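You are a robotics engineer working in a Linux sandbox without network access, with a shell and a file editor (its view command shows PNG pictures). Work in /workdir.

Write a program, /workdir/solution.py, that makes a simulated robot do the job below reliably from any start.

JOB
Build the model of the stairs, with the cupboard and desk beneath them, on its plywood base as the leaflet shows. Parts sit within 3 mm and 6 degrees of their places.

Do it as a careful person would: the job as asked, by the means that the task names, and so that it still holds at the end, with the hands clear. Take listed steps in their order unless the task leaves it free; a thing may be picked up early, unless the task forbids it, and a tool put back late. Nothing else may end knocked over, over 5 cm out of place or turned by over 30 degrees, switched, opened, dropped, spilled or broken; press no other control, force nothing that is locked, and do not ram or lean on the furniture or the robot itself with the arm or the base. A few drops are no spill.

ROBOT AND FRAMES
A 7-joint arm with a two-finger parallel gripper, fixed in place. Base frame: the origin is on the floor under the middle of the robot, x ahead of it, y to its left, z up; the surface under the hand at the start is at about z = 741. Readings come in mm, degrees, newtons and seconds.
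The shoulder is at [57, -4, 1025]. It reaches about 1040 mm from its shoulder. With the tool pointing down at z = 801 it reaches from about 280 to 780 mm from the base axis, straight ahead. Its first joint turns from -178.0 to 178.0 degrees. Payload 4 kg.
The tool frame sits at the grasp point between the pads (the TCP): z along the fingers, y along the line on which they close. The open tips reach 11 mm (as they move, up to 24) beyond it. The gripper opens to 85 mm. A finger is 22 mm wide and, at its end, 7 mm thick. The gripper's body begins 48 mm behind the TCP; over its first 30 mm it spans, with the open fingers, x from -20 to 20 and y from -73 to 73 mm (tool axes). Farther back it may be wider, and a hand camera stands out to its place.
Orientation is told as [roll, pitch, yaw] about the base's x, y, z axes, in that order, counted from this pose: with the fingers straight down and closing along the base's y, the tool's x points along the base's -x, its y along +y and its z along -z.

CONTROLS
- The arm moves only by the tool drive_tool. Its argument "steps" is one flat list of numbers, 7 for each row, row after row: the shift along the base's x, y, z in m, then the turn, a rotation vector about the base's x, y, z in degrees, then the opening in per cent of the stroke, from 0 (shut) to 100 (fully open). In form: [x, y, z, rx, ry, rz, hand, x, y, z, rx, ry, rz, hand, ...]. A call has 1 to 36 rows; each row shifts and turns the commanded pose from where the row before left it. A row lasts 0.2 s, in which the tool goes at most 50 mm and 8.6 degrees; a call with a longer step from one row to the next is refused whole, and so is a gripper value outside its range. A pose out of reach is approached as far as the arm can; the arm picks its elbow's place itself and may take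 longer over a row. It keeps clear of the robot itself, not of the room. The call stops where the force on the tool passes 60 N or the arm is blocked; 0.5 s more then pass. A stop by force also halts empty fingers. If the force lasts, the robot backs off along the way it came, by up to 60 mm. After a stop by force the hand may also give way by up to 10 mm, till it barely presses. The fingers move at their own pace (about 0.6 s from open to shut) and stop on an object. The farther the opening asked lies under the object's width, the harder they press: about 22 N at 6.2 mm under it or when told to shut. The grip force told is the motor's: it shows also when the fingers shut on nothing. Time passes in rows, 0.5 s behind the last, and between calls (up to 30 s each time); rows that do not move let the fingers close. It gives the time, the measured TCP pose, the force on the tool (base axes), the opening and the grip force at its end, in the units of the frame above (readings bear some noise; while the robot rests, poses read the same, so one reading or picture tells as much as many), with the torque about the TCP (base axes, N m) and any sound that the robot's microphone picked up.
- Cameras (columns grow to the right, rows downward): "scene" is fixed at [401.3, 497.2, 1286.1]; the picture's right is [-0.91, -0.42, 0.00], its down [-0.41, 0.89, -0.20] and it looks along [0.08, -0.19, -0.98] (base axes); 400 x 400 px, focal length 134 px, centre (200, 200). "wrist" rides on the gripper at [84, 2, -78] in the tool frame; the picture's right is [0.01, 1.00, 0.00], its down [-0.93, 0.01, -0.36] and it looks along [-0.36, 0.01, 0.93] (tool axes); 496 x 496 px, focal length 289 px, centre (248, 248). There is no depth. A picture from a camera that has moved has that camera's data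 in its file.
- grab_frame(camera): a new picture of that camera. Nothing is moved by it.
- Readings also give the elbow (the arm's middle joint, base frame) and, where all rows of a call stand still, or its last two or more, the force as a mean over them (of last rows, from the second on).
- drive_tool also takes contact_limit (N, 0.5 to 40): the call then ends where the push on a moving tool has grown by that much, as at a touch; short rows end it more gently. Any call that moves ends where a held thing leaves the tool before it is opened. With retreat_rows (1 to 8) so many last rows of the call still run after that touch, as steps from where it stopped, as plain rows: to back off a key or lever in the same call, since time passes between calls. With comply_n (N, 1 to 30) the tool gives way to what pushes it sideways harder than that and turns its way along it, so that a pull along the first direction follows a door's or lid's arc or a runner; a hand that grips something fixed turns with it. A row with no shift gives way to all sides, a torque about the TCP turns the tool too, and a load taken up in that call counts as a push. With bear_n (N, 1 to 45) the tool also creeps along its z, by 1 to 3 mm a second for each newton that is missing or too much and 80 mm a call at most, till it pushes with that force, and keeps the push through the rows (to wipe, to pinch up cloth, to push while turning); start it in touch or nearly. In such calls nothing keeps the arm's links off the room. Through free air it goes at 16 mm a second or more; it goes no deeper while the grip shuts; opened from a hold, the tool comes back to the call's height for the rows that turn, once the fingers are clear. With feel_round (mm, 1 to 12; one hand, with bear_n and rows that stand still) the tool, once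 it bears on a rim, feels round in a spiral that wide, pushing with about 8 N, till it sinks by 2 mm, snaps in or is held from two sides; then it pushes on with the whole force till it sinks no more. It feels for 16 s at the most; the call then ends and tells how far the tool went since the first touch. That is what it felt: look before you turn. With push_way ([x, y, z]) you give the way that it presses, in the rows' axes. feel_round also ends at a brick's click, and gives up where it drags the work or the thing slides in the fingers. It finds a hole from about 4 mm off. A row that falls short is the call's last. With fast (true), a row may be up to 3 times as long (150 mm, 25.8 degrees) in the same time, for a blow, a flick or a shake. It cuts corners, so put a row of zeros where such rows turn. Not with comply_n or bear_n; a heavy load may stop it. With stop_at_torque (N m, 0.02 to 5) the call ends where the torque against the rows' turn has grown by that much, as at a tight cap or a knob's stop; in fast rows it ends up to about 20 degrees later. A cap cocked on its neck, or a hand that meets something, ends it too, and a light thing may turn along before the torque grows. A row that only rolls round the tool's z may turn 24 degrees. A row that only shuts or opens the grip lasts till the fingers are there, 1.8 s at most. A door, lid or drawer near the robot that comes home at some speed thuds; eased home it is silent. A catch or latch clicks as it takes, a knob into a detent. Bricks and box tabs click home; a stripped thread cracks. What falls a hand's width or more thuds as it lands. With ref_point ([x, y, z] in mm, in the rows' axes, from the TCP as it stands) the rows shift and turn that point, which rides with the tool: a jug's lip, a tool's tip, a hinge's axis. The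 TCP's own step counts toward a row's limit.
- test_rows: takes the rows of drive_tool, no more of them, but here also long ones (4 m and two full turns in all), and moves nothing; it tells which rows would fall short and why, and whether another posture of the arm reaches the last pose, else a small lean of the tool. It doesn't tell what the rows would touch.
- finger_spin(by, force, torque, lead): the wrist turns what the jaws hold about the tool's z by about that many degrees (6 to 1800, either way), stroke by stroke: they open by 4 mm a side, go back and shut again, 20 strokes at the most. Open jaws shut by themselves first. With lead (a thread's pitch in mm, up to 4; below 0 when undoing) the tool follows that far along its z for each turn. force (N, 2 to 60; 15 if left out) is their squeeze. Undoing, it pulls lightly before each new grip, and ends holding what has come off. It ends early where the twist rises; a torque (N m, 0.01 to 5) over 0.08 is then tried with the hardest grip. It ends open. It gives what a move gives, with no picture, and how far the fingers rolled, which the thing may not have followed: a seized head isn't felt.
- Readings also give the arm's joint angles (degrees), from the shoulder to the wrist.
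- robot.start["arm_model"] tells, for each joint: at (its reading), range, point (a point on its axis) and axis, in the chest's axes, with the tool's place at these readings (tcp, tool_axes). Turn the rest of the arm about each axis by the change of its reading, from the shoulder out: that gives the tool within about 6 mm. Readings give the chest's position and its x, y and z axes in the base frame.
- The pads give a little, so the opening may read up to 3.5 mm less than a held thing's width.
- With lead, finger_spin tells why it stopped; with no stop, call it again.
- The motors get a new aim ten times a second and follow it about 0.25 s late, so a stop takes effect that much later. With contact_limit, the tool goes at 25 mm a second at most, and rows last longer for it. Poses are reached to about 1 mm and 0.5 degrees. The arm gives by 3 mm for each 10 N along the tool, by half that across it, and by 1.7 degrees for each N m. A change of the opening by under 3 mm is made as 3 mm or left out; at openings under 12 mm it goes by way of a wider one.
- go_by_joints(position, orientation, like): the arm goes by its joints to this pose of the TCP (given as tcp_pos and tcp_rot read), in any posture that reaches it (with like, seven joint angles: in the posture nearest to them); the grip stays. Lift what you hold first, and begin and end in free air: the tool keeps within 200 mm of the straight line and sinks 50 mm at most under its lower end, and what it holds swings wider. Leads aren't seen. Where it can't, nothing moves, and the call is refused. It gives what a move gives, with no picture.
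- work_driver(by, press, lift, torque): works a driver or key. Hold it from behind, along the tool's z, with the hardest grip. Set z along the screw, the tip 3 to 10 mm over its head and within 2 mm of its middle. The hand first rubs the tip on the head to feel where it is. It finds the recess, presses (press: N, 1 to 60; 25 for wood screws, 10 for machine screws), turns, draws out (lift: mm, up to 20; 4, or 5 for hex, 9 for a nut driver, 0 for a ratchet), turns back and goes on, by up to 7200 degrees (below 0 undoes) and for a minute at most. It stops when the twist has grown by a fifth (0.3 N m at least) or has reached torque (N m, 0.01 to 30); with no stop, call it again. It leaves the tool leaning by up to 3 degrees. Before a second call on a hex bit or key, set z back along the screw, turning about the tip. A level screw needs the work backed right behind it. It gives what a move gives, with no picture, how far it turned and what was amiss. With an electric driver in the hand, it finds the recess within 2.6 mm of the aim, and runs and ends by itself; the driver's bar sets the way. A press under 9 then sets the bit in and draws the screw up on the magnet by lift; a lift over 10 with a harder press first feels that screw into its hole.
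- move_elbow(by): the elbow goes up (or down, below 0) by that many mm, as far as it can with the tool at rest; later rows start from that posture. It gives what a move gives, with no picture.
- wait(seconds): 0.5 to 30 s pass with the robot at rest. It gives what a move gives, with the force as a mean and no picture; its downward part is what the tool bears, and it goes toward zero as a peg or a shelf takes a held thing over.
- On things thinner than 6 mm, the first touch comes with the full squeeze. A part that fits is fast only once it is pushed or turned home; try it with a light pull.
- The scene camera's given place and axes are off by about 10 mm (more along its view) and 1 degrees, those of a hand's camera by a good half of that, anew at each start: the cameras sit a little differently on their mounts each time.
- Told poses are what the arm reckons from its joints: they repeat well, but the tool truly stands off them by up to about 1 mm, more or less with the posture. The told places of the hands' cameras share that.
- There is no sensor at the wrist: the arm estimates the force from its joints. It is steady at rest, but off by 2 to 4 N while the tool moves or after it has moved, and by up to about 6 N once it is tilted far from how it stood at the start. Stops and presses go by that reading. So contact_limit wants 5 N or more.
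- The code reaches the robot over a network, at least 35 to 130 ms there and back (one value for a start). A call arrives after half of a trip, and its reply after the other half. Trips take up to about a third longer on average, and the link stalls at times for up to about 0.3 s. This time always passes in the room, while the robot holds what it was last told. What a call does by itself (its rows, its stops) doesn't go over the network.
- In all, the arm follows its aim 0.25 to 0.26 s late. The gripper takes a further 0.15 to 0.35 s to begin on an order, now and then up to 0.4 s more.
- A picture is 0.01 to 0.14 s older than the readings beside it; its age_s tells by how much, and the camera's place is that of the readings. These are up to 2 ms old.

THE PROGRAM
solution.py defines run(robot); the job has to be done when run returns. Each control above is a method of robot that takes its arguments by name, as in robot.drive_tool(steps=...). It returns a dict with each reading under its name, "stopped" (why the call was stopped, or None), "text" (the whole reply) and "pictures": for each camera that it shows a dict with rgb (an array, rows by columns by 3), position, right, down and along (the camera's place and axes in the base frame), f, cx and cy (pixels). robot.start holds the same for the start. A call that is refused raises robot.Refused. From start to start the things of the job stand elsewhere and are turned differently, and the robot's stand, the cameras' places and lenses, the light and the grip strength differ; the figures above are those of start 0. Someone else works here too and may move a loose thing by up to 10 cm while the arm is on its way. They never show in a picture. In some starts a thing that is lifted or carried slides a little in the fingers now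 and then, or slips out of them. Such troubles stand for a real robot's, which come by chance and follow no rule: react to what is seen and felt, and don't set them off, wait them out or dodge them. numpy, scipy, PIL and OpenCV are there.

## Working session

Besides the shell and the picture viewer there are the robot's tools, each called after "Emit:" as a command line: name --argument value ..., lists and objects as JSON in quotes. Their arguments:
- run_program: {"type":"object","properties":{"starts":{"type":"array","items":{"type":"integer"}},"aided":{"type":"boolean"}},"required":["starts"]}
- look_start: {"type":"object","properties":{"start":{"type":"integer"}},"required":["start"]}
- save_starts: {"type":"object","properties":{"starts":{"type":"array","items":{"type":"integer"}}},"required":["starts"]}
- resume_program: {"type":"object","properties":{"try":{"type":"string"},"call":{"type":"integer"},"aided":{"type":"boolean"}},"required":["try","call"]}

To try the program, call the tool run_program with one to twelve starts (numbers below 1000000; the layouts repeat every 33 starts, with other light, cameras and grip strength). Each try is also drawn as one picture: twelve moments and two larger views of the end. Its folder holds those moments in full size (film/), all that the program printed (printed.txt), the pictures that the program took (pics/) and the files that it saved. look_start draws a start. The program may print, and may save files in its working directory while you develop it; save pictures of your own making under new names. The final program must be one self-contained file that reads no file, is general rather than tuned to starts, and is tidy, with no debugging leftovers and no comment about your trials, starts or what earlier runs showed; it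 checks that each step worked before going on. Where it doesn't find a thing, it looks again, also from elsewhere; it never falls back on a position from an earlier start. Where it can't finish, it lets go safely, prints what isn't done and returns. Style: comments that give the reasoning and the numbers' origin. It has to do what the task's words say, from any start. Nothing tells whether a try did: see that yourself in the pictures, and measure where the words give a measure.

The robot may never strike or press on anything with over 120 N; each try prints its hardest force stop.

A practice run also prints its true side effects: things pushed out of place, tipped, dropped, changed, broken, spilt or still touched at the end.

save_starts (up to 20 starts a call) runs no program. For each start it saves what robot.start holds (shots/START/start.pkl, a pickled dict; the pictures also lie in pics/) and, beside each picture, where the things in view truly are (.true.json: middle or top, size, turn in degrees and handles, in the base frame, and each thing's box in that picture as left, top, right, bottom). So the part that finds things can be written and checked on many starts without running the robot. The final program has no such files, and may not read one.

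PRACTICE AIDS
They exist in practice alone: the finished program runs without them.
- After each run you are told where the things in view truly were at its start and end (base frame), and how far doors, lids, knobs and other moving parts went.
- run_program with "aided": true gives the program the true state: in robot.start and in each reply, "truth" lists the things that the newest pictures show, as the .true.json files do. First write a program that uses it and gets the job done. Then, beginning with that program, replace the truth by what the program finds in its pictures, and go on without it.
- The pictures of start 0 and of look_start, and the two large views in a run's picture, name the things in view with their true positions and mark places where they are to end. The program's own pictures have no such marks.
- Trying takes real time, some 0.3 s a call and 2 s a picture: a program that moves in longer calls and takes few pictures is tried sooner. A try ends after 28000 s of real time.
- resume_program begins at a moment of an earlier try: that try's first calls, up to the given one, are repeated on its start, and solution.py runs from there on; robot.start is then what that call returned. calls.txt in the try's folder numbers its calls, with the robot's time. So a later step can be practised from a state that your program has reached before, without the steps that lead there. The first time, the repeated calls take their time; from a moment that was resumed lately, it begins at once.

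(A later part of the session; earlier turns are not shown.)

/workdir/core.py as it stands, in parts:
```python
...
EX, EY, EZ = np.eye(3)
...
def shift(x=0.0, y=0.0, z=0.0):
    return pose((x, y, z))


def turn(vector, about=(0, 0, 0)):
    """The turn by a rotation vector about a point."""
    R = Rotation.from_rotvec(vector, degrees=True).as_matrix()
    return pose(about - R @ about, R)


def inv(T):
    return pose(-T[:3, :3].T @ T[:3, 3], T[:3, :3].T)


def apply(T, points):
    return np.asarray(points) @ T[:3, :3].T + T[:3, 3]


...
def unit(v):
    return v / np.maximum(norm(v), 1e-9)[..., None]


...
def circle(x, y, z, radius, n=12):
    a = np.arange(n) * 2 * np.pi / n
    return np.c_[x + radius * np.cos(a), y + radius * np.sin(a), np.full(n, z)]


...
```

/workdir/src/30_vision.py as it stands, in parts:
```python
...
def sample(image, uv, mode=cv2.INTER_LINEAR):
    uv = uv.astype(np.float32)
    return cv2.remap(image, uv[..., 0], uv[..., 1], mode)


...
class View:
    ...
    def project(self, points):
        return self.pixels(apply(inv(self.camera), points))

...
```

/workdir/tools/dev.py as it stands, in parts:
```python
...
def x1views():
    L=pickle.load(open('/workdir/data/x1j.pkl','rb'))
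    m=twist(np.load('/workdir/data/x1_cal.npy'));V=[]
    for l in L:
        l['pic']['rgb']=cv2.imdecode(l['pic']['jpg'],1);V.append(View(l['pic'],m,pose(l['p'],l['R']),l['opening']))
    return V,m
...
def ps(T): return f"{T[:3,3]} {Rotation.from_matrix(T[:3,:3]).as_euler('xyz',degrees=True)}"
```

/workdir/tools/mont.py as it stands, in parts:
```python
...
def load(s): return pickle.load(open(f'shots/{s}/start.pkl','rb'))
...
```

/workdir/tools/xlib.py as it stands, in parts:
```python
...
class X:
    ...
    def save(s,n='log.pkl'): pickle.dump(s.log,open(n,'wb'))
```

```bash
cd /workdir && cat src/20_models.py src/30_vision.py
```

```text
# ----------------------------------------------------------------------------
# The kit. Sizes are measured from the parts. The model frame has its origin in
# the middle of the base's top, x up the stairs, y to the wall string and z up.
# A part's own frame has the axes that it will have in the finished model.
# ----------------------------------------------------------------------------

BASE_THICK, SLOT_DEPTH, TREAD_THICK, TENON = 18.0, 8.0, 6.0, 13.0
RUN, RISE, FIRST_RISE = 40.0, 26.0, 28.0
STRING_Y, CUPBOARD_X, LEG_X = 40.0, -14.0, 88.5
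STEP_X = -102.0 + RUN * np.arange(6)          # pins and holes of the strings
STEP_Z = FIRST_RISE + RISE * np.arange(6)     # over a string's foot
PITCH = np.degrees(np.arctan2(RISE, RUN))
RAIL_AXES = turn(-PITCH * EY)                 # x along the handrail


def pin(x, y, z, height, radius):
    return x, y, [(z, radius), (z + height - 2, radius), (z + height, radius / 2)]


def holes(places, z_top, z_bottom, radius):
    return [(circle(x, y, z, radius), n) for x, y in places
            for z, n in ((z_top, EZ), (z_bottom, -EZ)) if z is not None]


def plate(outline, thickness=12.0):
    """An upright board with a convex outline in x and z."""
    return Solid([(x, y, z) for x, z in outline for y in (-thickness / 2, thickness / 2)])


def open_string_boards():
    def soffit(x):
        return 8 + (x + 80) * RISE / RUN
    boards = [box((-120, -80), 12, (0, FIRST_RISE)), box((106, 120), 12, (0, STEP_Z[5]))]
    for k in range(1, 6):
        a, b = -120 + RUN * k, min(-80 + RUN * k, 106)
        boards.append(plate([(a, soffit(a)), (b, soffit(b)), (b, STEP_Z[k]), (a, STEP_Z[k])]))
    return boards


def rail_pieces():
    # The bar is 12 wide and 10 high; its rounded corners make it look a little slimmer.
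    bar = plate([(x, z + x * RISE / RUN) for x in (-92, 92) for z in (-5.6, 5.6)], 11.0)
    return [bar] + [box((100 * s - 8, 100 * s + 8), 16, (65 * s - 7, 65 * s + 7)) for s in (-1, 1)]


BASE = Shape("wood", [box(296, 128, (-BASE_THICK, 0))],
             [(rectangle(x, y, 0, length + 0.6, width + 0.6), EZ) for x, y, length, width in
              ((0, STRING_Y, 240, 12), (-100, -STRING_Y, 40, 12), (113, -STRING_Y, 14, 12), (LEG_X, 0, 12, 50))],
             [pin(CUPBOARD_X + x, 6, 0, 9.5, 2.5) for x in (-11, 11)], spacing=4.0)
CUPBOARD = Shape("wood", [box(44, 50, (0, 56)), box((22, 38), 50, (30, 40))],
                 [(rectangle(0, 0, 56, 40.9, 46.9), EZ)], [pin(32, 0, 40, 6, 2)])
LEG = Shape("wood", [box(12, 50, (0, 48))], turned=[pin(0, 0, 48, 6, 2)], spacing=2.5)
WELL = Shape("wood", [box(89.5, 50, (0, 4))] + [box(89.5, (21.6 * s, 25 * s), (4, 14)) for s in (-1, 1)]
             + [box((41.35 * s, 44.75 * s), 43.2, (4, 14)) for s in (-1, 1)],
             holes(((-35.25, 0), (35.25, 0)), 4, 0, 2.4))
LID = Shape("wood", [box(89.4, (-27.8, 25), (0, 2.5)),
                     Solid([(x, y, z) for x in (-44.7, 44.7)
                            for y, z in ((-27.8, 2.5), (-25.3, 0), (-28.1, -13.5), (-30.6, -13.5))])])
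WALL_STRING = Shape("blue", [box((x - 18, x + 22), 12, (0, z)) for x, z in zip(STEP_X, STEP_Z)],
                    turned=[pin(x, 0, z, 6, 2.5) for x, z in zip(STEP_X, STEP_Z)], spacing=4.0)
OPEN_STRING = Shape("white", open_string_boards(),
                    [(circle(x, 0, z, 2.8), EZ) for x, z in zip(STEP_X, STEP_Z)], spacing=4.0)
TREAD = Shape("wood", [box(43, 100, (0, TREAD_THICK))], holes(((0, -STRING_Y), (0, STRING_Y)), TREAD_THICK, 0, 2.9))
TENON_PROFILE = [(0, 0), (0, 1.3), (2, 2.5), (TENON, 2.5)]
BALUSTER = Shape("white", turned=[(0, 0, TENON_PROFILE + [(TENON, 5), (30.5, 5), (34, 3.8), (40, 5), (89, 4.2),
                                                          (94.8, 2.6), (94.8, 0)])])
NEWEL = Shape("brown", turned=[(0, 0, TENON_PROFILE + [(TENON, 6.9), (37.5, 6.9), (41.5, 4.4), (48.5, 6.3), (73, 4.6),
                                                       (77, 6.9), (96.7, 6.9), (96.7, 2.45), (105, 2.45), (107.2, 1.3),
                                                       (107.2, 0)])])
RAIL = Shape("brown", rail_pieces(), holes([(-100, 0)], -58, -72, 2.9) + holes([(100, 0)], 72, 58, 2.9))
LEAFLET = Shape("white", [Solid([(x, y, z) for x in (-210, 210)
                                 for y, z in ((0, 5.4), (150, 265.2), (151, 264.6), (1, 4.8))])], spacing=10.0)


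def tip_reach(opening):
    """How far the fingertips stand beyond the TCP: they swing on 57.5 mm links."""
    return np.sqrt(57.5 ** 2 - (opening / 2 - 5.7) ** 2) - 32.6


def finger_solids(opening):
    """Pad, backing and links of both fingers, in the tool frame."""
    y, tip = opening / 2, tip_reach(opening)
    outlines = [(22, [(y, tip), (y + 7.5, tip), (y + 7.5, tip - 38), (y, tip - 38)]),
                (22, [(y + 7, tip - 12), (y + 14, tip - 38), (y + 7, tip - 38)]),
                (39, [(y + 2, tip - 39), (y + 14, tip - 38), (y + 31, tip - 45), (72, -68), (72, -95), (10, -95),
                      (y + 1, tip - 48)])]
    return [Solid([(x, side * v, z) for v, z in outline for x in (-width / 2, width / 2)])
            for width, outline in outlines for side in (-1, 1)]


# Palm, wrist, the two camera housings and the cable box, in the tool frame.
HAND_BODY = np.vstack([solid.cloud(15) for solid in (
    box(60, 80, (-80, -62)), rod(0, 0, (-140, -78), 44), rod(0, 0, (-350, -140), 50),
    box((40, 108), 44, (-125, -68)), box((40, 100), 100, (-180, -120)), box((-74, -40), 46, (-155, -95)))])


@functools.lru_cache(maxsize=None)
def finger_cloud(opening):
    return np.vstack([solid.cloud(6 if k < 4 else 12) for k, solid in enumerate(finger_solids(opening))])


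# ----------------------------------------------------------------------------
# Measuring: a shape's edges are laid on the edges in the pictures.
# ----------------------------------------------------------------------------

def sample(image, uv, mode=cv2.INTER_LINEAR):
    uv = uv.astype(np.float32)
    return cv2.remap(image, uv[..., 0], uv[..., 1], mode)


def ramp(x, zero, one):
    return np.clip((x - zero) / (one - zero), 0, 1)


COLOURS = ("wood", "brown", "white", "blue")


class View:
    """One picture. `mount` corrects the camera's told pose and is shared by the hand's views."""

    def __init__(self, picture, mount=np.eye(4), tool=None, opening=None):
        self.rgb, self.f = np.ascontiguousarray(picture["rgb"], np.uint8), float(picture["f"])
        self.middle = np.array([picture["cx"], picture["cy"]]) - 0.5    # pixel centres are whole numbers
        u, _, vt = np.linalg.svd(np.column_stack([picture[k] for k in ("right", "down", "along")]))
        self.told, self.mount = pose(picture["position"], u @ vt), mount
        self.tool, self.opening = tool, opening

    @property
    def camera(self):
        return self.told @ self.mount

    @property
    def eye(self):
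        return self.camera[:3, 3]

    def pixels(self, local):
        return self.middle + self.f * local[..., :2] / np.maximum(local[..., 2:], 1.0)

    def project(self, points):
        return self.pixels(apply(inv(self.camera), points))

    def gradient(self):
        smooth = cv2.GaussianBlur(self.rgb.astype(np.float32), (0, 0), 0.6)
        return [cv2.Scharr(smooth, cv2.CV_32F, dx, 1 - dx, scale=1 / 32) for dx in (1, 0)]

    def free(self):
        """1 where the picture shows the room, 0 on the fingers and at the border."""
        mask = np.zeros(self.rgb.shape[:2], np.uint8)
        mask[4:-4, 4:-4] = 1
        if self.tool is not None:
            for solid in finger_solids(self.opening):
                hull = cv2.convexHull(self.project(apply(self.tool, solid.corners)).round().astype(np.int32))
                cv2.fillConvexPoly(mask, hull, 0)
        return cv2.erode(mask, np.ones((5, 5), np.uint8))

    def colours(self):
        """How well each pixel fits each of the kit's COLOURS, 0 to 255.

        Light and cast vary, so colours are taken as log ratios against the green mat's in the same picture.
        """
        r, g, b = np.log(cv2.GaussianBlur(self.rgb.astype(np.float32), (0, 0), 0.8) + 4).transpose(2, 0, 1)
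        tone = np.stack([r - g, b - g, g], -1)
        pixels = cv2.blur(tone, (5, 5))[::3, ::3][(self.free[::3, ::3] > 0) & (g[::3, ::3] > np.log(35))]
        green = pixels[:, 0] + 0.3 * pixels[:, 1]
        mat = np.median(pixels[green <= np.percentile(green, 8)], 0)
        for _ in range(3):
            off = norm(pixels[:, :2] - mat[:2])
            mat = np.median(pixels[off <= max(0.05, off.min())], 0)
        red, blue, light = (tone - mat).transpose(2, 0, 1)
        warm = red - 0.25 * blue
        wood = ramp(warm, 0.15, 0.3) * ramp(light, -1.2, -0.7)
        brown = ramp(red, 0.2, 0.38) * ramp(light, 0.55, 0.25)
        white = ramp(light, 0.05, 0.4) * ramp(warm, 0.42, 0.28) * ramp(red, 0.02, 0.08)
        slate = np.maximum(ramp(blue, 0.04, 0.12) * ramp(light, 0.8, 0.5), wood)     # its cut edges are bare wood
        return (255 * np.stack([wood, brown, white, slate], -1)).astype(np.uint8)

    def shows(self, points, blockers=()):
        """Which points lie in the picture, hidden neither by the fingers nor by (shape, pose) blockers."""
        if not len(points):
            return np.zeros(0, bool)
        seen = sample(self.free, self.project(points)[None], cv2.INTER_NEAREST)[0] > 0
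        eye, middle = self.eye, points.mean(0)
        spread, sight = norm(points - middle).max(), middle - eye
        for shape, T in blockers:
            centre = apply(T, shape.centre) - eye
            if norm(centre - np.clip(centre @ sight / (sight @ sight), 0, 1) * sight) < shape.radius + spread:
                seen &= ~shape.hides(apply(inv(T), points + 1.5 * unit(eye - points)), apply(inv(T), eye))
        return seen

    def outline(self, shape, T, blockers):
        points, tangents = shape.outline(apply(inv(T), self.eye))
        seen = self.shows(apply(T, points), blockers)
        return points[seen], tangents[seen]

    def edges_near(self, local, tangents, reach):
        """For edge points in the camera's frame: the picture's best edge within `reach` pixels across each.

        Gives the normals in the picture, the offsets along them, how clear each edge is (0 to 1)
        and the share of its length that foreshortening leaves.
        """
        uv = self.pixels(local)
        along = self.pixels(local + tangents) - uv
        length = np.minimum(norm(along) * local[:, 2] / self.f, 1)
        normal = unit(along)[:, ::-1] * (1, -1)
        offsets = np.arange(-reach - 0.5, reach + 0.6, 0.5)
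        gx, gy = (sample(g, uv[:, None] + offsets[:, None] * normal[:, None], cv2.INTER_CUBIC) for g in self.gradient)
        nx, ny = normal.T[:, :, None, None]
        across, aslant = norm(gx * nx + gy * ny), norm(gy * nx - gx * ny)
        # Grain gives slopes of about 3 grey levels a pixel; a clear edge is steeper and runs the right way.
        clear = across ** 2 / (across ** 2 + 4 * aslant ** 2 + 6.0 ** 2)
        before, peak, after = across[:, :-2], across[:, 1:-1], across[:, 2:]
        clear = clear[:, 1:-1] * ((peak >= before) & (peak > after))
        best = np.arange(len(uv)), (clear * peak ** 0.3 * np.exp(-(offsets[1:-1] / reach) ** 2)).argmax(1)
        vertex = 0.25 * (after - before)[best] / np.maximum((2 * peak - before - after)[best], 1e-6)
        return normal, offsets[1:-1][best[1]] + np.clip(vertex, -0.25, 0.25), clear[best], length


def twist(x):
    return shift(*x[:3]) @ turn(x[3:6])


def twist_rows(points, pull):
    """How much a twist (mm, degrees) moves points along the given directions."""
    return np.hstack([pull, np.radians(np.cross(points, pull))])


Fit = collections.namedtuple("Fit", "pose support count spread mount")


def fit(shape, start, views, freedom, frame=None, blockers=(), reaches=(6, 4, 2.5, 1.5, 1.5), mount_freedom=1e-4):
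    """Move a shape from `start` till its edges lie on the pictures' (robust Gauss-Newton).

    freedom holds the standard deviations of the shifts along, and turns about, the axes of `frame`.
    The arm's told pose is off by some tenths of a millimetre, differently in each posture, so every
    view but the last may shift by that much: the result holds for the newest view's posture.
    support is the share of the outline that was found again, count the number of points behind it.
    """
    frame = pose(apply(start, shape.centre)) if frame is None else frame
    sigma = np.r_[freedom, np.broadcast_to(mount_freedom, 6), np.full(3 * len(views) - 3, 0.3), [1e-4] * 3]
    x, prior = np.zeros(len(sigma)), np.diag(sigma ** -2.0)
    outlines = None
    for round_, reach in enumerate(reaches):
        T = frame @ twist(x[:6]) @ inv(frame) @ start
        if round_ in (0, 2):
            outlines = [view.outline(shape, T, blockers) for view in views]
        rows = []
        for k, (view, (points, tangents)) in enumerate(zip(views, outlines)):
            if len(points):
                own = slice(12 + 3 * k, 15 + 3 * k)
                camera = view.camera @ twist(x[6:12]) @ shift(*x[own])
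                M, F = inv(camera) @ T, inv(frame) @ camera
                local = apply(M, points)
                normal, offset, clear, length = view.edges_near(local, tangents @ M[:3, :3].T, reach)
                depth = np.maximum(local[:, 2:], 1.0)
                pull = np.c_[normal, -(normal * local[:, :2]).sum(1, keepdims=True) / depth] * view.f / depth
                J = np.zeros((len(local), len(x)))
                J[:, :6] = twist_rows(apply(F, local) - x[:3], pull @ F[:3, :3].T)
                J[:, 6:12], J[:, own] = -twist_rows(local, pull), -pull
                rows.append((J, offset, clear, length))
        if not rows:
            return Fit(start, 0.0, 0, np.asarray(freedom, float), np.eye(4))
        J, offset, clear, length = (np.concatenate(column) for column in zip(*rows))
        step = np.zeros(len(x))
        for scale in (reach, reach / 2, reach / 3):
            # Neighbouring points share their errors, so each counts as good to one pixel only.
            weight = clear * length / (1 + ((offset - J @ step) / scale) ** 2)
            H = J.T @ (J * weight[:, None]) + prior
            step = np.linalg.solve(H, J.T @ (weight * offset) - prior @ x)
        x += step
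    found = clear * np.exp(-0.5 * ((offset - J @ step) / 0.8) ** 2)
    return Fit(frame @ twist(x[:6]) @ inv(frame) @ start, found @ length / max(length.sum(), 1.0), length.sum(),
               np.sqrt(np.diag(np.linalg.inv(H))[:6]), twist(x[6:12]))
```

```bash
cd /workdir && cat src/40_search.py tools/dev.py tools/xlib.py tools/t1.py; cat solution.py; ls tools data runs shots
```

```text
# ----------------------------------------------------------------------------
# Finding: the pictures are laid on level planes. A thing's edges and colours
# agree between the views on the planes at their own heights.
# ----------------------------------------------------------------------------

class Survey:
    """A patch of the table (ranges of x and y in `frame`) as several views show it."""

    CELL, LEVEL_STEP = 2.0, 3.0

    def __init__(self, views, frame, xs, ys):
        self.views, self.frame, self.levels = views, frame, {}
        self.x, self.y = np.meshgrid(np.arange(*xs, self.CELL), np.arange(*ys, self.CELL))

    def level(self, k):
        """Edge direction (as cosine and sine of twice its angle) and the COLOURS on plane number k."""
        if k not in self.levels:
            points = apply(self.frame, np.stack([self.x, self.y, np.full_like(self.x, k * self.LEVEL_STEP)], -1))
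            total, count = np.zeros((6,) + self.x.shape, np.float32), np.full(self.x.shape, 0.05, np.float32)
            for view in self.views:
                uv = view.project(points)
                weight = sample(view.free, uv, cv2.INTER_NEAREST) * unit(view.eye - points)[..., 2].clip(0) ** 4
                flat = cv2.GaussianBlur(sample(view.rgb, uv).astype(np.float32), (0, 0), 0.7)
                gx, gy = (cv2.Sobel(flat, cv2.CV_32F, dx, 1 - dx, scale=1 / 8) for dx in (1, 0))
                xx, yy, xy = ((a * b) @ np.ones(3, np.float32) for a, b in ((gx, gx), (gy, gy), (gx, gy)))
                total[:2] += weight * np.array([yy - xx, -2 * xy]) / (xx + yy + 12.0 ** 2)
                total[2:] += weight * sample(view.colours, uv).transpose(2, 0, 1) / 255
                count += weight
            self.levels[k] = total / count
        return self.levels[k]

    def add_shifted(self, score, layer, weight, point):
        dx, dy = np.round(point[:2] / self.CELL).astype(int)
        h, w = score.shape
        if abs(dx) < w and abs(dy) < h:
            score[max(-dy, 0):h - max(dy, 0), max(-dx, 0):w - max(dx, 0)] += \
                np.float32(weight) * layer[max(dy, 0):h + min(dy, 0), max(dx, 0):w + min(dx, 0)]

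    def candidates(self, shape, rest, span, keep):
        """The likeliest poses of a shape that lies as in `rest`, turned by up to `span` about the vertical."""
        points, tangents = shape.outline(apply(inv(rest), 1e4 * EZ))
        points, tangents = apply(rest, points), tangents @ rest[:3, :3].T
        level = np.round(points[:, 2] / self.LEVEL_STEP).astype(int)
        flat = abs(tangents[:, 2]) < 0.5
        levels = [k for k, _ in collections.Counter(level[flat]).most_common(6)]
        chosen = np.flatnonzero(flat & np.isin(level, levels))
        chosen = chosen[np.linspace(0, len(chosen) - 1, min(len(chosen), 48)).astype(int)]
        faces = apply(rest, shape.skin)[(shape.skin_normals @ rest[2, :3] > 0.4) | (not shape.flat_sided)]
        face_level = np.round(faces[:, 2] / self.LEVEL_STEP).astype(int)
        tinted = np.flatnonzero(np.isin(face_level, levels) | (not shape.flat_sided))
        tinted = tinted[np.linspace(0, len(tinted) - 1, min(len(tinted), 16)).astype(int)]

        best, best_yaw = np.full(self.x.shape, -9, np.float32), np.zeros(self.x.shape)
        step = np.clip(np.degrees(1.5 * self.CELL / norm(points[:, :2]).max()), 1.5, 6)
        for yaw in np.arange(-span / 2, span / 2 + 1e-6, step):
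            R, score = turn(yaw * EZ), np.zeros_like(best)
            for i in chosen:
                twice = 2 * np.radians(bearing(tangents[i]) + yaw)
                for layer, share in zip(self.level(level[i]), (np.cos(twice), np.sin(twice))):
                    self.add_shifted(score, layer, share / len(chosen), apply(R, points[i]))
            for i in tinted:
                layer = self.level(face_level[i])[2 + COLOURS.index(shape.colour)]
                self.add_shifted(score, layer, 0.5 / len(tinted), apply(R, faces[i]))
            best_yaw[score > best] = yaw
            best = np.maximum(best, score)
        peaks = np.flatnonzero(best == cv2.dilate(best, np.ones((9, 9), np.uint8)))
        return [self.frame @ shift(self.x.flat[i], self.y.flat[i]) @ turn(best_yaw.flat[i] * EZ) @ rest
                for i in peaks[np.argsort(-best.flat[peaks])[:keep]]]


def colour_match(shape, T, views, blockers=()):
    """The share of a shape's visible faces that shows its colour."""
    total, count = 0.0, 1.0
    for view in views:
        eye = apply(inv(T), view.eye)
        facing = (unit(eye - shape.skin) * shape.skin_normals).sum(1)
        points, facing = apply(T, shape.skin[facing > 0.2]), facing[facing > 0.2]
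        if len(points):
            weight = facing * view.shows(points, blockers)
            total += weight @ sample(view.colours, view.project(points)[None])[0, :, COLOURS.index(shape.colour)] / 255
            count += weight.sum()
    return total / count


import sys; sys.path.insert(0,'/workdir'); sys.path.insert(0,'/workdir/tools')
import pickle, json, time, os
from core import *
from PIL import Image
np.set_printoptions(precision=2,suppress=True,linewidth=170)
def x1views():
    L=pickle.load(open('/workdir/data/x1j.pkl','rb'))
    m=twist(np.load('/workdir/data/x1_cal.npy'));V=[]
    for l in L:
        l['pic']['rgb']=cv2.imdecode(l['pic']['jpg'],1);V.append(View(l['pic'],m,pose(l['p'],l['R']),l['opening']))
    return V,m
def overlay(v,items,size=470,crop=True,blockers=(),label='',mask=False,pad=15):
    uvs=[v.project(apply(T,v.outline(s,T,[b for b in blockers if b[1] is not T])[0])) for s,T in items]
    H=v.rgb.shape[0];a=np.vstack(uvs) if uvs else np.zeros((0,2))
    if crop and len(a): c=(a.min(0)+a.max(0))/2;h=(a.max(0)-a.min(0)).max()/2+pad
    else: c=np.array([H/2,H/2]);h=H/2
    k=size/(2*h);M=np.array([[k,0,-(c[0]-h)*k],[0,k,-(c[1]-h)*k]])
    rgb=v.rgb.copy()
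    if mask: rgb[...,2][v.free==0]=130
    im=cv2.warpAffine(rgb,M,(size,size),flags=cv2.INTER_CUBIC)
    for j,uv in enumerate(uvs):
        for p in (uv-(c-h))*k: cv2.circle(im,tuple(int(round(q*8)) for q in p),6,[(0,255,255),(255,0,255),(255,0,0),(0,90,255),(0,255,0)][j%5],-1,cv2.LINE_AA,3)
    cv2.putText(im,label,(3,14),0,.45,(255,255,0),1);return im
def sheet(ims,cols=4,out='/workdir/v/a.png'):
    ims=list(ims)
    while len(ims)%cols: ims.append(ims[0]*0)
    Image.fromarray(np.vstack([np.hstack(ims[i:i+cols]) for i in range(0,len(ims),cols)])).save(out)
def ps(T): return f"{T[:3,3]} {Rotation.from_matrix(T[:3,:3]).as_euler('xyz',degrees=True)}"
import numpy as np, json, pickle, time
from scipy.spatial.transform import Rotation as Rot
from PIL import Image
R0=np.diag([-1.,1.,-1.])
def Rz(a): return Rot.from_euler('z',a,degrees=True).as_matrix()
def Ry(a): return Rot.from_euler('y',a,degrees=True).as_matrix()
def Rx(a): return Rot.from_euler('x',a,degrees=True).as_matrix()
def toolR(r): return Rot.from_euler('xyz',r,degrees=True).as_matrix()@R0
class X:
    def __init__(s,robot):
        s.r=robot; s.last=robot.start; s.hand=min(100,robot.start['opening']/0.85); s.log=[]
        w=robot.start['pictures'].get('wrist') if robot.start.get('pictures') else None
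        if w is None:
            s.last=robot.grab_frame(camera='wrist'); w=s.last['pictures']['wrist']
            if 'tcp_pos' not in s.last: s.last=robot.start
        s.cp=s.R.T@(w['position']-s.p); s.cR=s.R.T@np.stack([w['right'],w['down'],w['along']],1)
    @property
    def p(s): return np.array(s.last['tcp_pos'],float)
    @property
    def R(s): return toolR(s.last['tcp_rot'])
    def move(s,p,R=None,hand=None,step=45,**kw):
        R=s.R if R is None else R
        if hand is not None: s.hand=hand
        p=np.asarray(p,float)
        def split(R):
            M=R@R0; t=Rot.align_vectors([M[:,2]],[[0,0,1.]])[0]
            return t.as_rotvec(),(t.inv()*Rot.from_matrix(M)).as_rotvec(degrees=True)[2]
        az=lambda p:np.degrees(np.arctan2(p[1],p[0]-60))
        wrap=lambda a:(a+180)%360-180
        t0,y0=split(s.R);t1,y1=split(R)
        w0=s.p-310*s.R[:,2];w1=p-310*R[:,2]
        j7=s.last['joint angles'][6]
        j0=j7+wrap(y0-az(w0)-180-j7)
        dy=wrap(y1-y0); j1=j0+dy-(az(w1)-az(w0))
        if abs(j1)>195: dy-=360*np.sign(j1)
        n=int(max(1,np.ceil(np.linalg.norm(p-s.p)/step),np.ceil((abs(dy)+np.degrees(np.linalg.norm(t1-t0)))/8)))
        Rs=[Rot.from_rotvec(t0+(t1-t0)*i/n)*Rot.from_euler('z',y0+dy*i/n,degrees=True) for i in range(n+1)]
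        rows=[[float(v) for v in list((p-s.p)/n/1000)+list((Rs[i+1]*Rs[i].inv()).as_rotvec(degrees=True))+[s.hand]] for i in range(n)]
        for i in range(0,n,36):
            s.last=s.r.drive_tool(steps=sum(rows[i:i+36],[]),**kw)
            if s.last['stopped']: print('STOP',s.last['stopped']); break
        if np.linalg.norm(p-s.p)>5: print('short',p.round(),s.p,s.last['joint angles'])
        return s.last
    def hop(s,p,R,z):
        if s.p[2]<z-2: s.move([*s.p[:2],z])
        s.move([p[0],p[1],max(z,p[2])],R)
        if p[2]<z: s.move(p,R)
    def look(s,target,dist,yaw,pitch=0,roll=0,name=None,safe=0):
        R=Rz(yaw)@Ry(pitch)@Rx(roll)@R0
        c=np.asarray(target,float)-dist*(R@s.cR[:,2])
        p=c-R@s.cp
        s.hop(p,R,safe)
        return s.shot(name)
    def shot(s,name=None):
        g=s.r.grab_frame(camera='wrist')
        s.log.append(dict(name=name,pic=g['pictures']['wrist'],p=s.p,R=s.R,truth=g.get('truth'),opening=s.last['opening']))
        return g
    def save(s,n='log.pkl'): pickle.dump(s.log,open(n,'wb'))
from dev import *
ims=[]
for s in range(20):
    d=pickle.load(open(f'shots/{s}/start.pkl','rb'));t=json.load(open(f'shots/{s}/pics/000_scene.true.json'))['things']
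    v=View(d['pictures']['scene']);t0=time.time()
    S=Survey([v],shift(z=741),(50,800),(-450,750))
    R=[]
    for T in S.candidates(BASE,shift(z=18),360,5):
        r=max((fit(BASE,T@turn(a*EZ),[v],[9,9,10,1,1,3],reaches=(3,2,1.5,1.5)) for a in(0,180)),key=lambda r:r.support);R.append((r.support*colour_match(BASE,r.pose,[v]),r.pose))
    R.sort(key=lambda r:-r[0]);B=R[0][1]
    yaw=[x for x in t if x['name']=='baluster'][0]['yaw']
    print(s,np.array([r[0] for r in R]),ps(B),yaw,round(time.time()-t0,1),' '.join(str(apply(inv(B),x['centre'])[:2].round().astype(int)) for x in t[:7]))
import numpy as np, json, pickle, time
from scipy.spatial.transform import Rotation as Rot
from PIL import Image
R0=np.diag([-1.,1.,-1.])
def Rz(a): return Rot.from_euler('z',a,degrees=True).as_matrix()
def Ry(a): return Rot.from_euler('y',a,degrees=True).as_matrix()
def Rx(a): return Rot.from_euler('x',a,degrees=True).as_matrix()
def toolR(r): return Rot.from_euler('xyz',r,degrees=True).as_matrix()@R0
class X:
    def __init__(s,robot):
        s.r=robot; s.last=robot.start; s.hand=min(100,robot.start['opening']/0.85); s.log=[]
        w=robot.start['pictures'].get('wrist') if robot.start.get('pictures') else None
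        if w is None:
            s.last=robot.grab_frame(camera='wrist'); w=s.last['pictures']['wrist']
            if 'tcp_pos' not in s.last: s.last=robot.start
        s.cp=s.R.T@(w['position']-s.p); s.cR=s.R.T@np.stack([w['right'],w['down'],w['along']],1)
    @property
    def p(s): return np.array(s.last['tcp_pos'],float)
    @property
    def R(s): return toolR(s.last['tcp_rot'])
    def move(s,p,R=None,hand=None,step=45,**kw):
        R=s.R if R is None else R
        if hand is not None: s.hand=hand
        p=np.asarray(p,float)
        def split(R):
            M=R@R0; t=Rot.align_vectors([M[:,2]],[[0,0,1.]])[0]
            return t.as_rotvec(),(t.inv()*Rot.from_matrix(M)).as_rotvec(degrees=True)[2]
        az=lambda p:np.degrees(np.arctan2(p[1],p[0]-60))
        wrap=lambda a:(a+180)%360-180
        t0,y0=split(s.R);t1,y1=split(R)
        w0=s.p-310*s.R[:,2];w1=p-310*R[:,2]
        j7=s.last['joint angles'][6]
        j0=j7+wrap(y0-az(w0)-180-j7)
        dy=wrap(y1-y0); j1=j0+dy-(az(w1)-az(w0))
        if abs(j1)>195: dy-=360*np.sign(j1)
        n=int(max(1,np.ceil(np.linalg.norm(p-s.p)/step),np.ceil((abs(dy)+np.degrees(np.linalg.norm(t1-t0)))/8)))
        Rs=[Rot.from_rotvec(t0+(t1-t0)*i/n)*Rot.from_euler('z',y0+dy*i/n,degrees=True) for i in range(n+1)]
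        rows=[[float(v) for v in list((p-s.p)/n/1000)+list((Rs[i+1]*Rs[i].inv()).as_rotvec(degrees=True))+[s.hand]] for i in range(n)]
        for i in range(0,n,36):
            s.last=s.r.drive_tool(steps=sum(rows[i:i+36],[]),**kw)
            if s.last['stopped']: print('STOP',s.last['stopped']); break
        if np.linalg.norm(p-s.p)>5: print('short',p.round(),s.p,s.last['joint angles'])
        return s.last
    def hop(s,p,R,z):
        if s.p[2]<z-2: s.move([*s.p[:2],z])
        s.move([p[0],p[1],max(z,p[2])],R)
        if p[2]<z: s.move(p,R)
    def look(s,target,dist,yaw,pitch=0,roll=0,name=None,safe=0):
        R=Rz(yaw)@Ry(pitch)@Rx(roll)@R0
        c=np.asarray(target,float)-dist*(R@s.cR[:,2])
        p=c-R@s.cp
        s.hop(p,R,safe)
        return s.shot(name)
    def shot(s,name=None):
        g=s.r.grab_frame(camera='wrist')
        s.log.append(dict(name=name,pic=g['pictures']['wrist'],p=s.p,R=s.R,truth=g.get('truth'),opening=s.last['opening']))
        return g
    def save(s,n='log.pkl'): pickle.dump(s.log,open(n,'wb'))
def run(robot):
    np.set_printoptions(precision=2,suppress=True)
    x=X(robot)
    R=Rz(86)@R0
    rng=np.random.default_rng(0)
    for k in range(4):
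        tgt=np.array([528,-130,850.])+rng.uniform(-40,40,3)
        s=''
        for i in range(6):
            x.move(tgt,R); s+=f' {x.p-tgt}{Rot.from_matrix(x.R@R.T).as_rotvec(degrees=True).round(1)}'
        print(s)
    for i in range(3):
        x.last=robot.drive_tool(steps=[0,0,0,0,0,0,100]); print('zero',x.p,x.last['tcp_rot'],x.last['force'])
    for i in range(8):
        x.last=robot.drive_tool(steps=[0.0002,0,0,0,0,0,100]); print('x+.2',x.p,x.last['tcp_rot'],x.last['force'],robot.grab_frame(camera='wrist')['pictures']['wrist']['position'])
    x.move([533,-130,900],R)
    x.move([533,-130,800],R); print(x.p); x.shot('a'); x.last=robot.wait(seconds=1); print(x.p); x.shot('b')
    for h in (100,85,70,60,50,40,30,20,14,0):
        x.last=robot.drive_tool(steps=[0,0,0,0,0,0,h]); x.hand=h; print(h,x.last['opening'],x.last['t'],x.last['finger_force']); x.shot(f'open{h}')
    for h in (0,15,50,65,100):
        x.move([520,-100,785],R,hand=h)
        x.last=robot.drive_tool(steps=[0,0,0,0,0,0,h]); f0=x.last['force']
        x.move([520,-100,755],R,step=1.5,contact_limit=6); print('touch',h,f0,x.p,x.last['force'],x.last['t'])
        for i in range(4):
            x.last=robot.drive_tool(steps=[0,0,-0.001,0,0,0,h]+[0,0,0,0,0,0,h]*2); print('   ',x.p,x.last['force'])
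    x.move([450,200,1000],R)
    sc=robot.start['pictures']['scene']
    c=sc['position']+sc['along']*260
    print(c)
    for h in (100,15):
      for yaw in (25,115):
        x.move([c[0],c[1],1150],Rz(yaw)@R0,hand=h)
        g=robot.grab_frame(camera='scene'); x.log.append(dict(name=f'scene{h}_{yaw}',pic=g['pictures']['scene'],p=x.p,R=x.R,opening=x.last['opening']))
    print(robot.test_rows(steps=[0.5,0,-0.3,0,0,0,100])['text'])
    print(robot.test_rows(steps=[0.1,-0.2,-0.1,0,0,-170,100]))
    x.save()
data:
grip.pkl
x1.pkl
x1_cal.npy
x1_poses.pkl
x1j.pkl

runs:
003_start0
004_start1
005_start1

shots:
0
1
10
11
12
13
14
15
16
17
18
19
2
3
4
5
6
7
8
9

tools:
ba.py
col.py
dev.py
geo.py
m1.py
m2.py
m3.py
m4.py
m5.py
mont.py
pfit.py
show.py
t1.py
xlib.py
```

View /workdir/start0/pics/000_scene.png

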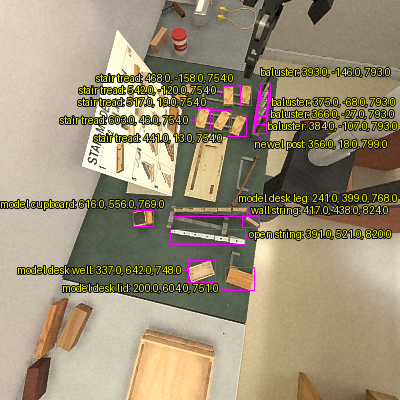

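```bash
cd /workdir && cat tools/m4.py | head -50; cat shots/0/pics/000_scene.true.json | head -60; ls runs/005_start1 runs/004_start1 | head -40; ls v | head -50
```

```text
from dev import *
V,m=x1views();O=pickle.load(open('data/x1_poses.pkl','rb'))
def orth(v,T,xr,yr,s,grid=5):
    U,W=np.meshgrid(np.arange(xr[0],xr[1],1/s),np.arange(yr[1],yr[0],-1/s));im=sample(v.rgb,v.project(apply(T,np.stack([U,W,0*U],-1))),cv2.INTER_CUBIC)
    im=(255*(im/255.)**.7).astype(np.uint8)
    for a in range(xr[0],xr[1],grid):
        cv2.putText(im,str(a),(int((a-xr[0])*s)-8,10),0,.33,(0,255,255),1)
        for b in range(yr[0],yr[1],grid): cv2.circle(im,(int((a-xr[0])*s),int((yr[1]-b)*s)),1,(0,120,255),-1)
    for b in range(yr[0],yr[1],grid): cv2.putText(im,str(b),(0,int((yr[1]-b)*s)+4),0,.33,(0,255,255),1)
    return im
if __name__=='__main__':
  T=shift(659.05,192.97,739.55)@turn(-3.72*EZ)@turn(-11.9*EX);YZ=pose(axes=np.c_[EY,EZ,EX])
  ims=[orth(V[i],T@shift(x)@YZ,(-35,30),(-20,10),9) for i,x in((85,44.7),(87,44.7),(75,-44.7))]
  T=shift(367.2,-117.45,749.3)@turn(-127.2*EZ)@turn(-90*EX)
  def crop(v,P,h=22):
    u=v.project(P);k=270/(2*h);im=cv2.warpAffine(v.rgb,np.array([[k,0,292-u[0]*k],[0,k,135-u[1]*k]]),(585,270),flags=cv2.INTER_CUBIC)[::-1,::-1];return (255*(im/255.)**.55).astype(np.uint8)
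  ims+=[crop(V[i],apply(T,np.array([85,0,55])*s)) for i,s in((46,1),(48,1),(51,1),(58,-1),(60,-1),(62,-1))]
  sheet(ims,3)
{"time_s": 0.0, "things": [{"name": "model cupboard", "centre": [616.0, 556.0, 769.0], "size": [60.0, 50.0, 56.0], "yaw": -145.0, "tilt": 0, "foot_top_z": [741.0, 797.0], "box": [133, 210, 153, 226]}, {"name": "model desk leg", "centre": [241.0, 399.0, 768.0], "size": [12.0, 50.0, 54.0], "yaw": -101.0, "tilt": 0, "foot_top_z": [741.0, 795.0], "box": [242, 216, 259, 227]}, {"name": "model desk well", "centre": [337.0, 642.0, 748.0], "size": [89.0, 50.0, 14.0], "yaw": 43.0, "tilt": 0, "foot_top_z": [741.0, 755.0], "box": [188, 260, 215, 282]}, {"name": "model desk lid", "centre": [200.0, 604.0, 751.0], "size": [89.0, 56.0, 16.0], "yaw": -174.0, "tilt": 6, "foot_top_z": [741.0, 762.0], "box": [225, 267, 254, 290]}, {"name": "wall string", "centre": [417.0, 438.0, 824.0], "size": [240.0, 12.0, 164.0], "yaw": -159.0, "tilt": 1, "foot_top_z": [741.0, 907.0], "box": [173, 207, 247, 216]}, {"name": "open string", "centre": [391.0, 521.0, 820.0], "size": [240.0, 12.0, 158.0], "yaw": -161.0, "tilt": 0, "foot_top_z": [741.0, 899.0], "box": [170, 229, 245, 244]}, {"name": "stair tread", "centre": [441.0, 13.0, 754.0], "size": [43.0, 100.0, 6.0], "yaw": 1.0, "tilt": 0, "foot_top_z": [751.0, 757.0], "box": [229, 115, 246, 136]}, {"name": "newel post", "centre": [356.0, 18.0, 799.0], "size": [14.0, 14.0, 107.0], "yaw": -77.0, "tilt": 0, "foot_top_z": [746.0, 853.0], "box": [254, 115, 266, 133]}, {"name": "stair tread", "centre": [468.0, -158.0, 754.0], "size": [43.0, 100.0, 6.0], "yaw": 13.0, "tilt": 0, "foot_top_z": [751.0, 757.0], "box": [240, 85, 251, 105]}, {"name": "baluster", "centre": [366.0, -27.0, 793.0], "size": [10.0, 10.0, 95.0], "yaw": -77.0, "tilt": 0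, "foot_top_z": [746.0, 841.0], "box": [256, 107, 266, 124]}, {"name": "stair tread", "centre": [517.0, 19.0, 754.0], "size": [43.0, 100.0, 6.0], "yaw": -5.0, "tilt": 0, "foot_top_z": [751.0, 757.0], "box": [213, 110, 231, 131]}, {"name": "baluster", "centre": [384.0, -107.0, 793.0], "size": [10.0, 10.0, 95.0], "yaw": -77.0, "tilt": 0, "foot_top_z": [746.0, 841.0], "box": [258, 91, 268, 109]}, {"name": "stair tread", "centre": [542.0, -120.0, 754.0], "size": [43.0, 100.0, 6.0], "yaw": 20.0, "tilt": 0, "foot_top_z": [751.0, 757.0], "box": [223, 86, 233, 105]}, {"name": "baluster", "centre": [393.0, -146.0, 793.0], "size": [10.0, 10.0, 95.0], "yaw": -77.0, "tilt": 0, "foot_top_z": [746.0, 841.0], "box": [260, 83, 270, 101]}, {"name": "stair tread", "centre": [603.0, 46.0, 754.0], "size": [43.0, 100.0, 6.0], "yaw": 9.0, "tilt": 0, "foot_top_z": [751.0, 757.0], "box": [195, 108, 210, 129]}, {"name": "baluster", "centre": [375.0, -68.0, 793.0], "size": [10.0, 10.0, 95.0], "yaw": -77.0, "tilt": 0, "foot_top_z": [746.0, 841.0], "box": [257, 99, 267, 116]}]}runs/004_start1:
calls.txt
film
film.png
log.pkl
pics
printed.txt
solution.py

runs/005_start1:
calls.txt
film
film.png
log.pkl
pics
printed.txt
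solution.py
a.png
b.png
sc0.png
wr0.png
```

```bash
cd /workdir && cat > tools/mosaic.py <<'E'
from dev import *
def mosaic(V,F,xr,yr,z,s,grid=50,power=12):
    U,W=np.meshgrid(np.arange(xr[0],xr[1],1/s),np.arange(yr[1],yr[0],-1/s));P=apply(F,np.stack([U,W,0*U+z],-1))
    acc=np.zeros(U.shape+(3,));ws=np.zeros(U.shape)+1e-30
    for v in V:
        uv=v.project(P);d=v.eye-P;w=sample(v.free,uv,cv2.INTER_NEAREST)*(unit(d)[...,2].clip(0))**power*(apply(inv(v.camera),P)[...,2]>10)
        acc+=w[...,None]*sample(v.rgb,uv,cv2.INTER_CUBIC);ws+=w
    im=(255*(acc/ws[...,None]/255).clip(0,1)**.7).astype(np.uint8)
    for a in range(xr[0],xr[1],grid):
        cv2.putText(im,str(a),(int((a-xr[0])*s)-8,10),0,.33,(0,255,255),1)
        for b in range(yr[0],yr[1],grid): cv2.circle(im,(int((a-xr[0])*s),int((yr[1]-b)*s)),1,(0,120,255),-1)
    for b in range(yr[0],yr[1],grid): cv2.putText(im,str(b),(0,int((yr[1]-b)*s)+4),0,.33,(0,255,255),1)
    return im
if __name__=='__main__':
    V,m=x1views();O=pickle.load(open('data/x1_poses.pkl','rb'))
    print({k:ps(v) for k,v in O.items()} if isinstance(O,dict) else O)
    B=shift(533.95,-129.9,749.57)@turn(-94.27*EZ)
    for i,v in enumerate(V): print(i,apply(inv(B),v.eye).round(),end='; ')
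    Image.fromarray(mosaic(V,B,(-600,600),(-400,500),-8,1.2,power=300)).save('v/a.png')
E
python3 tools/mosaic.py
```

```text
Traceback (most recent call last):
  File "/workdir/tools/mosaic.py", line 16, in <module>
    print({k:ps(v) for k,v in O.items()} if isinstance(O,dict) else O)
             ~~^^^
  File "/workdir/tools/dev.py", line 28, in ps
    def ps(T): return f"{T[:3,3]} {Rotation.from_matrix(T[:3,:3]).as_euler('xyz',degrees=True)}"
                         ~^^^^^^
TypeError: tuple indices must be integers or slices, not tuple
```

View /workdir/v/a.png

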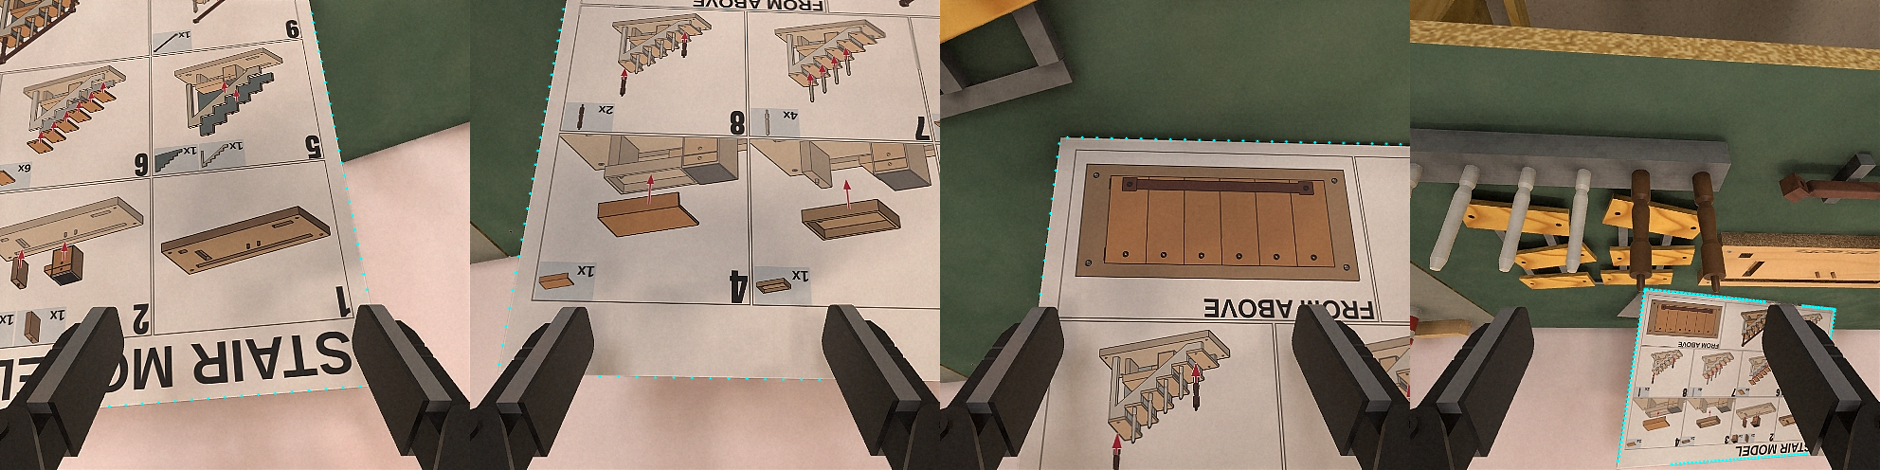

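```bash
cd /workdir && sed -i '/print({k:ps/d' tools/mosaic.py && python3 tools/mosaic.py
```

```text
0 [-124.  217.  291.]; 1 [-27. 202. 291.]; 2 [ 71. 180. 292.]; 3 [147. 161. 291.]; 4 [157. 112. 214.]; 5 [ 60. 134. 215.]; 6 [-38. 157. 215.]; 7 [-135.  178.  215.]; 8 [-145.  130.  134.]; 9 [-48. 110. 135.]; 10 [ 50.  87. 136.]; 11 [147.  64. 135.]; 12 [   7. -127.  269.]; 13 [ 91. -86. 270.]; 14 [122.   1. 269.]; 15 [ 83.  84. 270.]; 16 [ -6. 115. 270.]; 17 [-90.  76. 270.]; 18 [-120.  -12.  270.]; 19 [-81. -97. 270.]; 20 [102. -43. 180.]; 21 [145.   5. 180.]; 22 [ 56.  -0. 181.]; 23 [  3. -49. 181.]; 24 [ 44.  -5. 180.]; 25 [-44. -10. 181.]; 26 [-99. -57. 181.]; 27 [-54. -11. 182.]; 28 [-142.  -18.  179.]; 29 [  11. -164.   96.]; 30 [159.   5.  97.]; 31 [ 228. -146.  146.]; 32 [ 262. -107.  147.]; 33 [225. -73. 147.]; 34 [ 189. -110.  147.]; 35 [387. -10. 118.]; 36 [299.  89. 151.]; 37 [ 255. -346.  151.]; 38 [ 370. -289.  151.]; 39 [355. -53. 153.]; 40 [233. -13. 149.]; 41 [232.   9. 129.]; 42 [ 247. -218.  240.]; 43 [ 283. -177.  241.]; 44 [ 243. -140.  241.]; 45 [ 205. -181.  241.]; 46 [ 102. -224.  166.]; 47 [ 155. -166.  167.]; 48 [  95. -111.  167.]; 49 [ 264. -156.  102.]; 50 [207. -42. 100.]; 51 [ 87.  -1. 101.]; 52 [  -4. -232.  166.]; 53 [  50. -172.  167.]; 54 [ -10. -120.  166.]; 55 [ 160. -164.  102.]; 56 [103. -49. 101.]; 57 [-17.  -8. 101.]; 58 [-113. -239.  167.]; 59 [ -61. -181.  167.]; 60 [-119. -127.  167.]; 61 [  51. -171.  100.]; 62 [ -5. -59. 101.]; 63 [ -97. -151.  181.]; 64 [ -83. -100.  181.]; 65 [-105.  -53.  181.]; 66 [ -40. -204.  111.]; 67 [ -3. -95. 111.]; 68 [-54.   8. 112.]; 69 [-383. -167.  133.]; 70 [-433.  -63.  133.]; 71 [-449. -108.  133.]; 72 [-427. -151.  132.]; 73 [-500.   -5.   82.]; 74 [-538. -114.   81.]; 75 [-486. -217.   80.];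 76 [-344.  179.  178.]; 77 [-397.  152.  169.]; 78 [-416.   94.  169.]; 79 [-451.  114.  244.]; 80 [-487.   90.   83.]; 81 [-437.  -13.   81.]; 82 [-257.  185.  215.]; 83 [-254.  190.  222.]; 84 [-252.  230.  237.]; 85 [-320.  288.  240.]; 86 [-194.  200.  124.]; 87 [-262.  279.  271.]; 88 [-423.  133.  125.]; 89 [-235. -143.  340.]; 90 [-154. -104.  340.]; 91 [-120.  -15.  339.]; 92 [-161.   68.  340.]; 93 [-247.  100.  339.]; 94 [-332.   59.  340.]; 95 [-363.  -29.  340.]; 96 [-323. -112.  340.]; 97 [-16. -88. 168.]; 98 [-456. -116.  168.]; 99 [-232. -161.  215.]; 100 [-175.  -98.  216.]; 101 [-295. -105.  215.]; 102 [-22.  -8. 166.]; 103 [-461.  -36.  168.]; 104 [-239.  -81.  265.]; 105 [-183.  -18.  265.]; 106 [-301.  -25.  265.]; 107 [-28.  72. 169.]; 108 [-468.   43.  168.]; 109 [-244.   -2.  315.]; 110 [-188.   60.  315.]; 111 [-306.   54.  315.]; 
```

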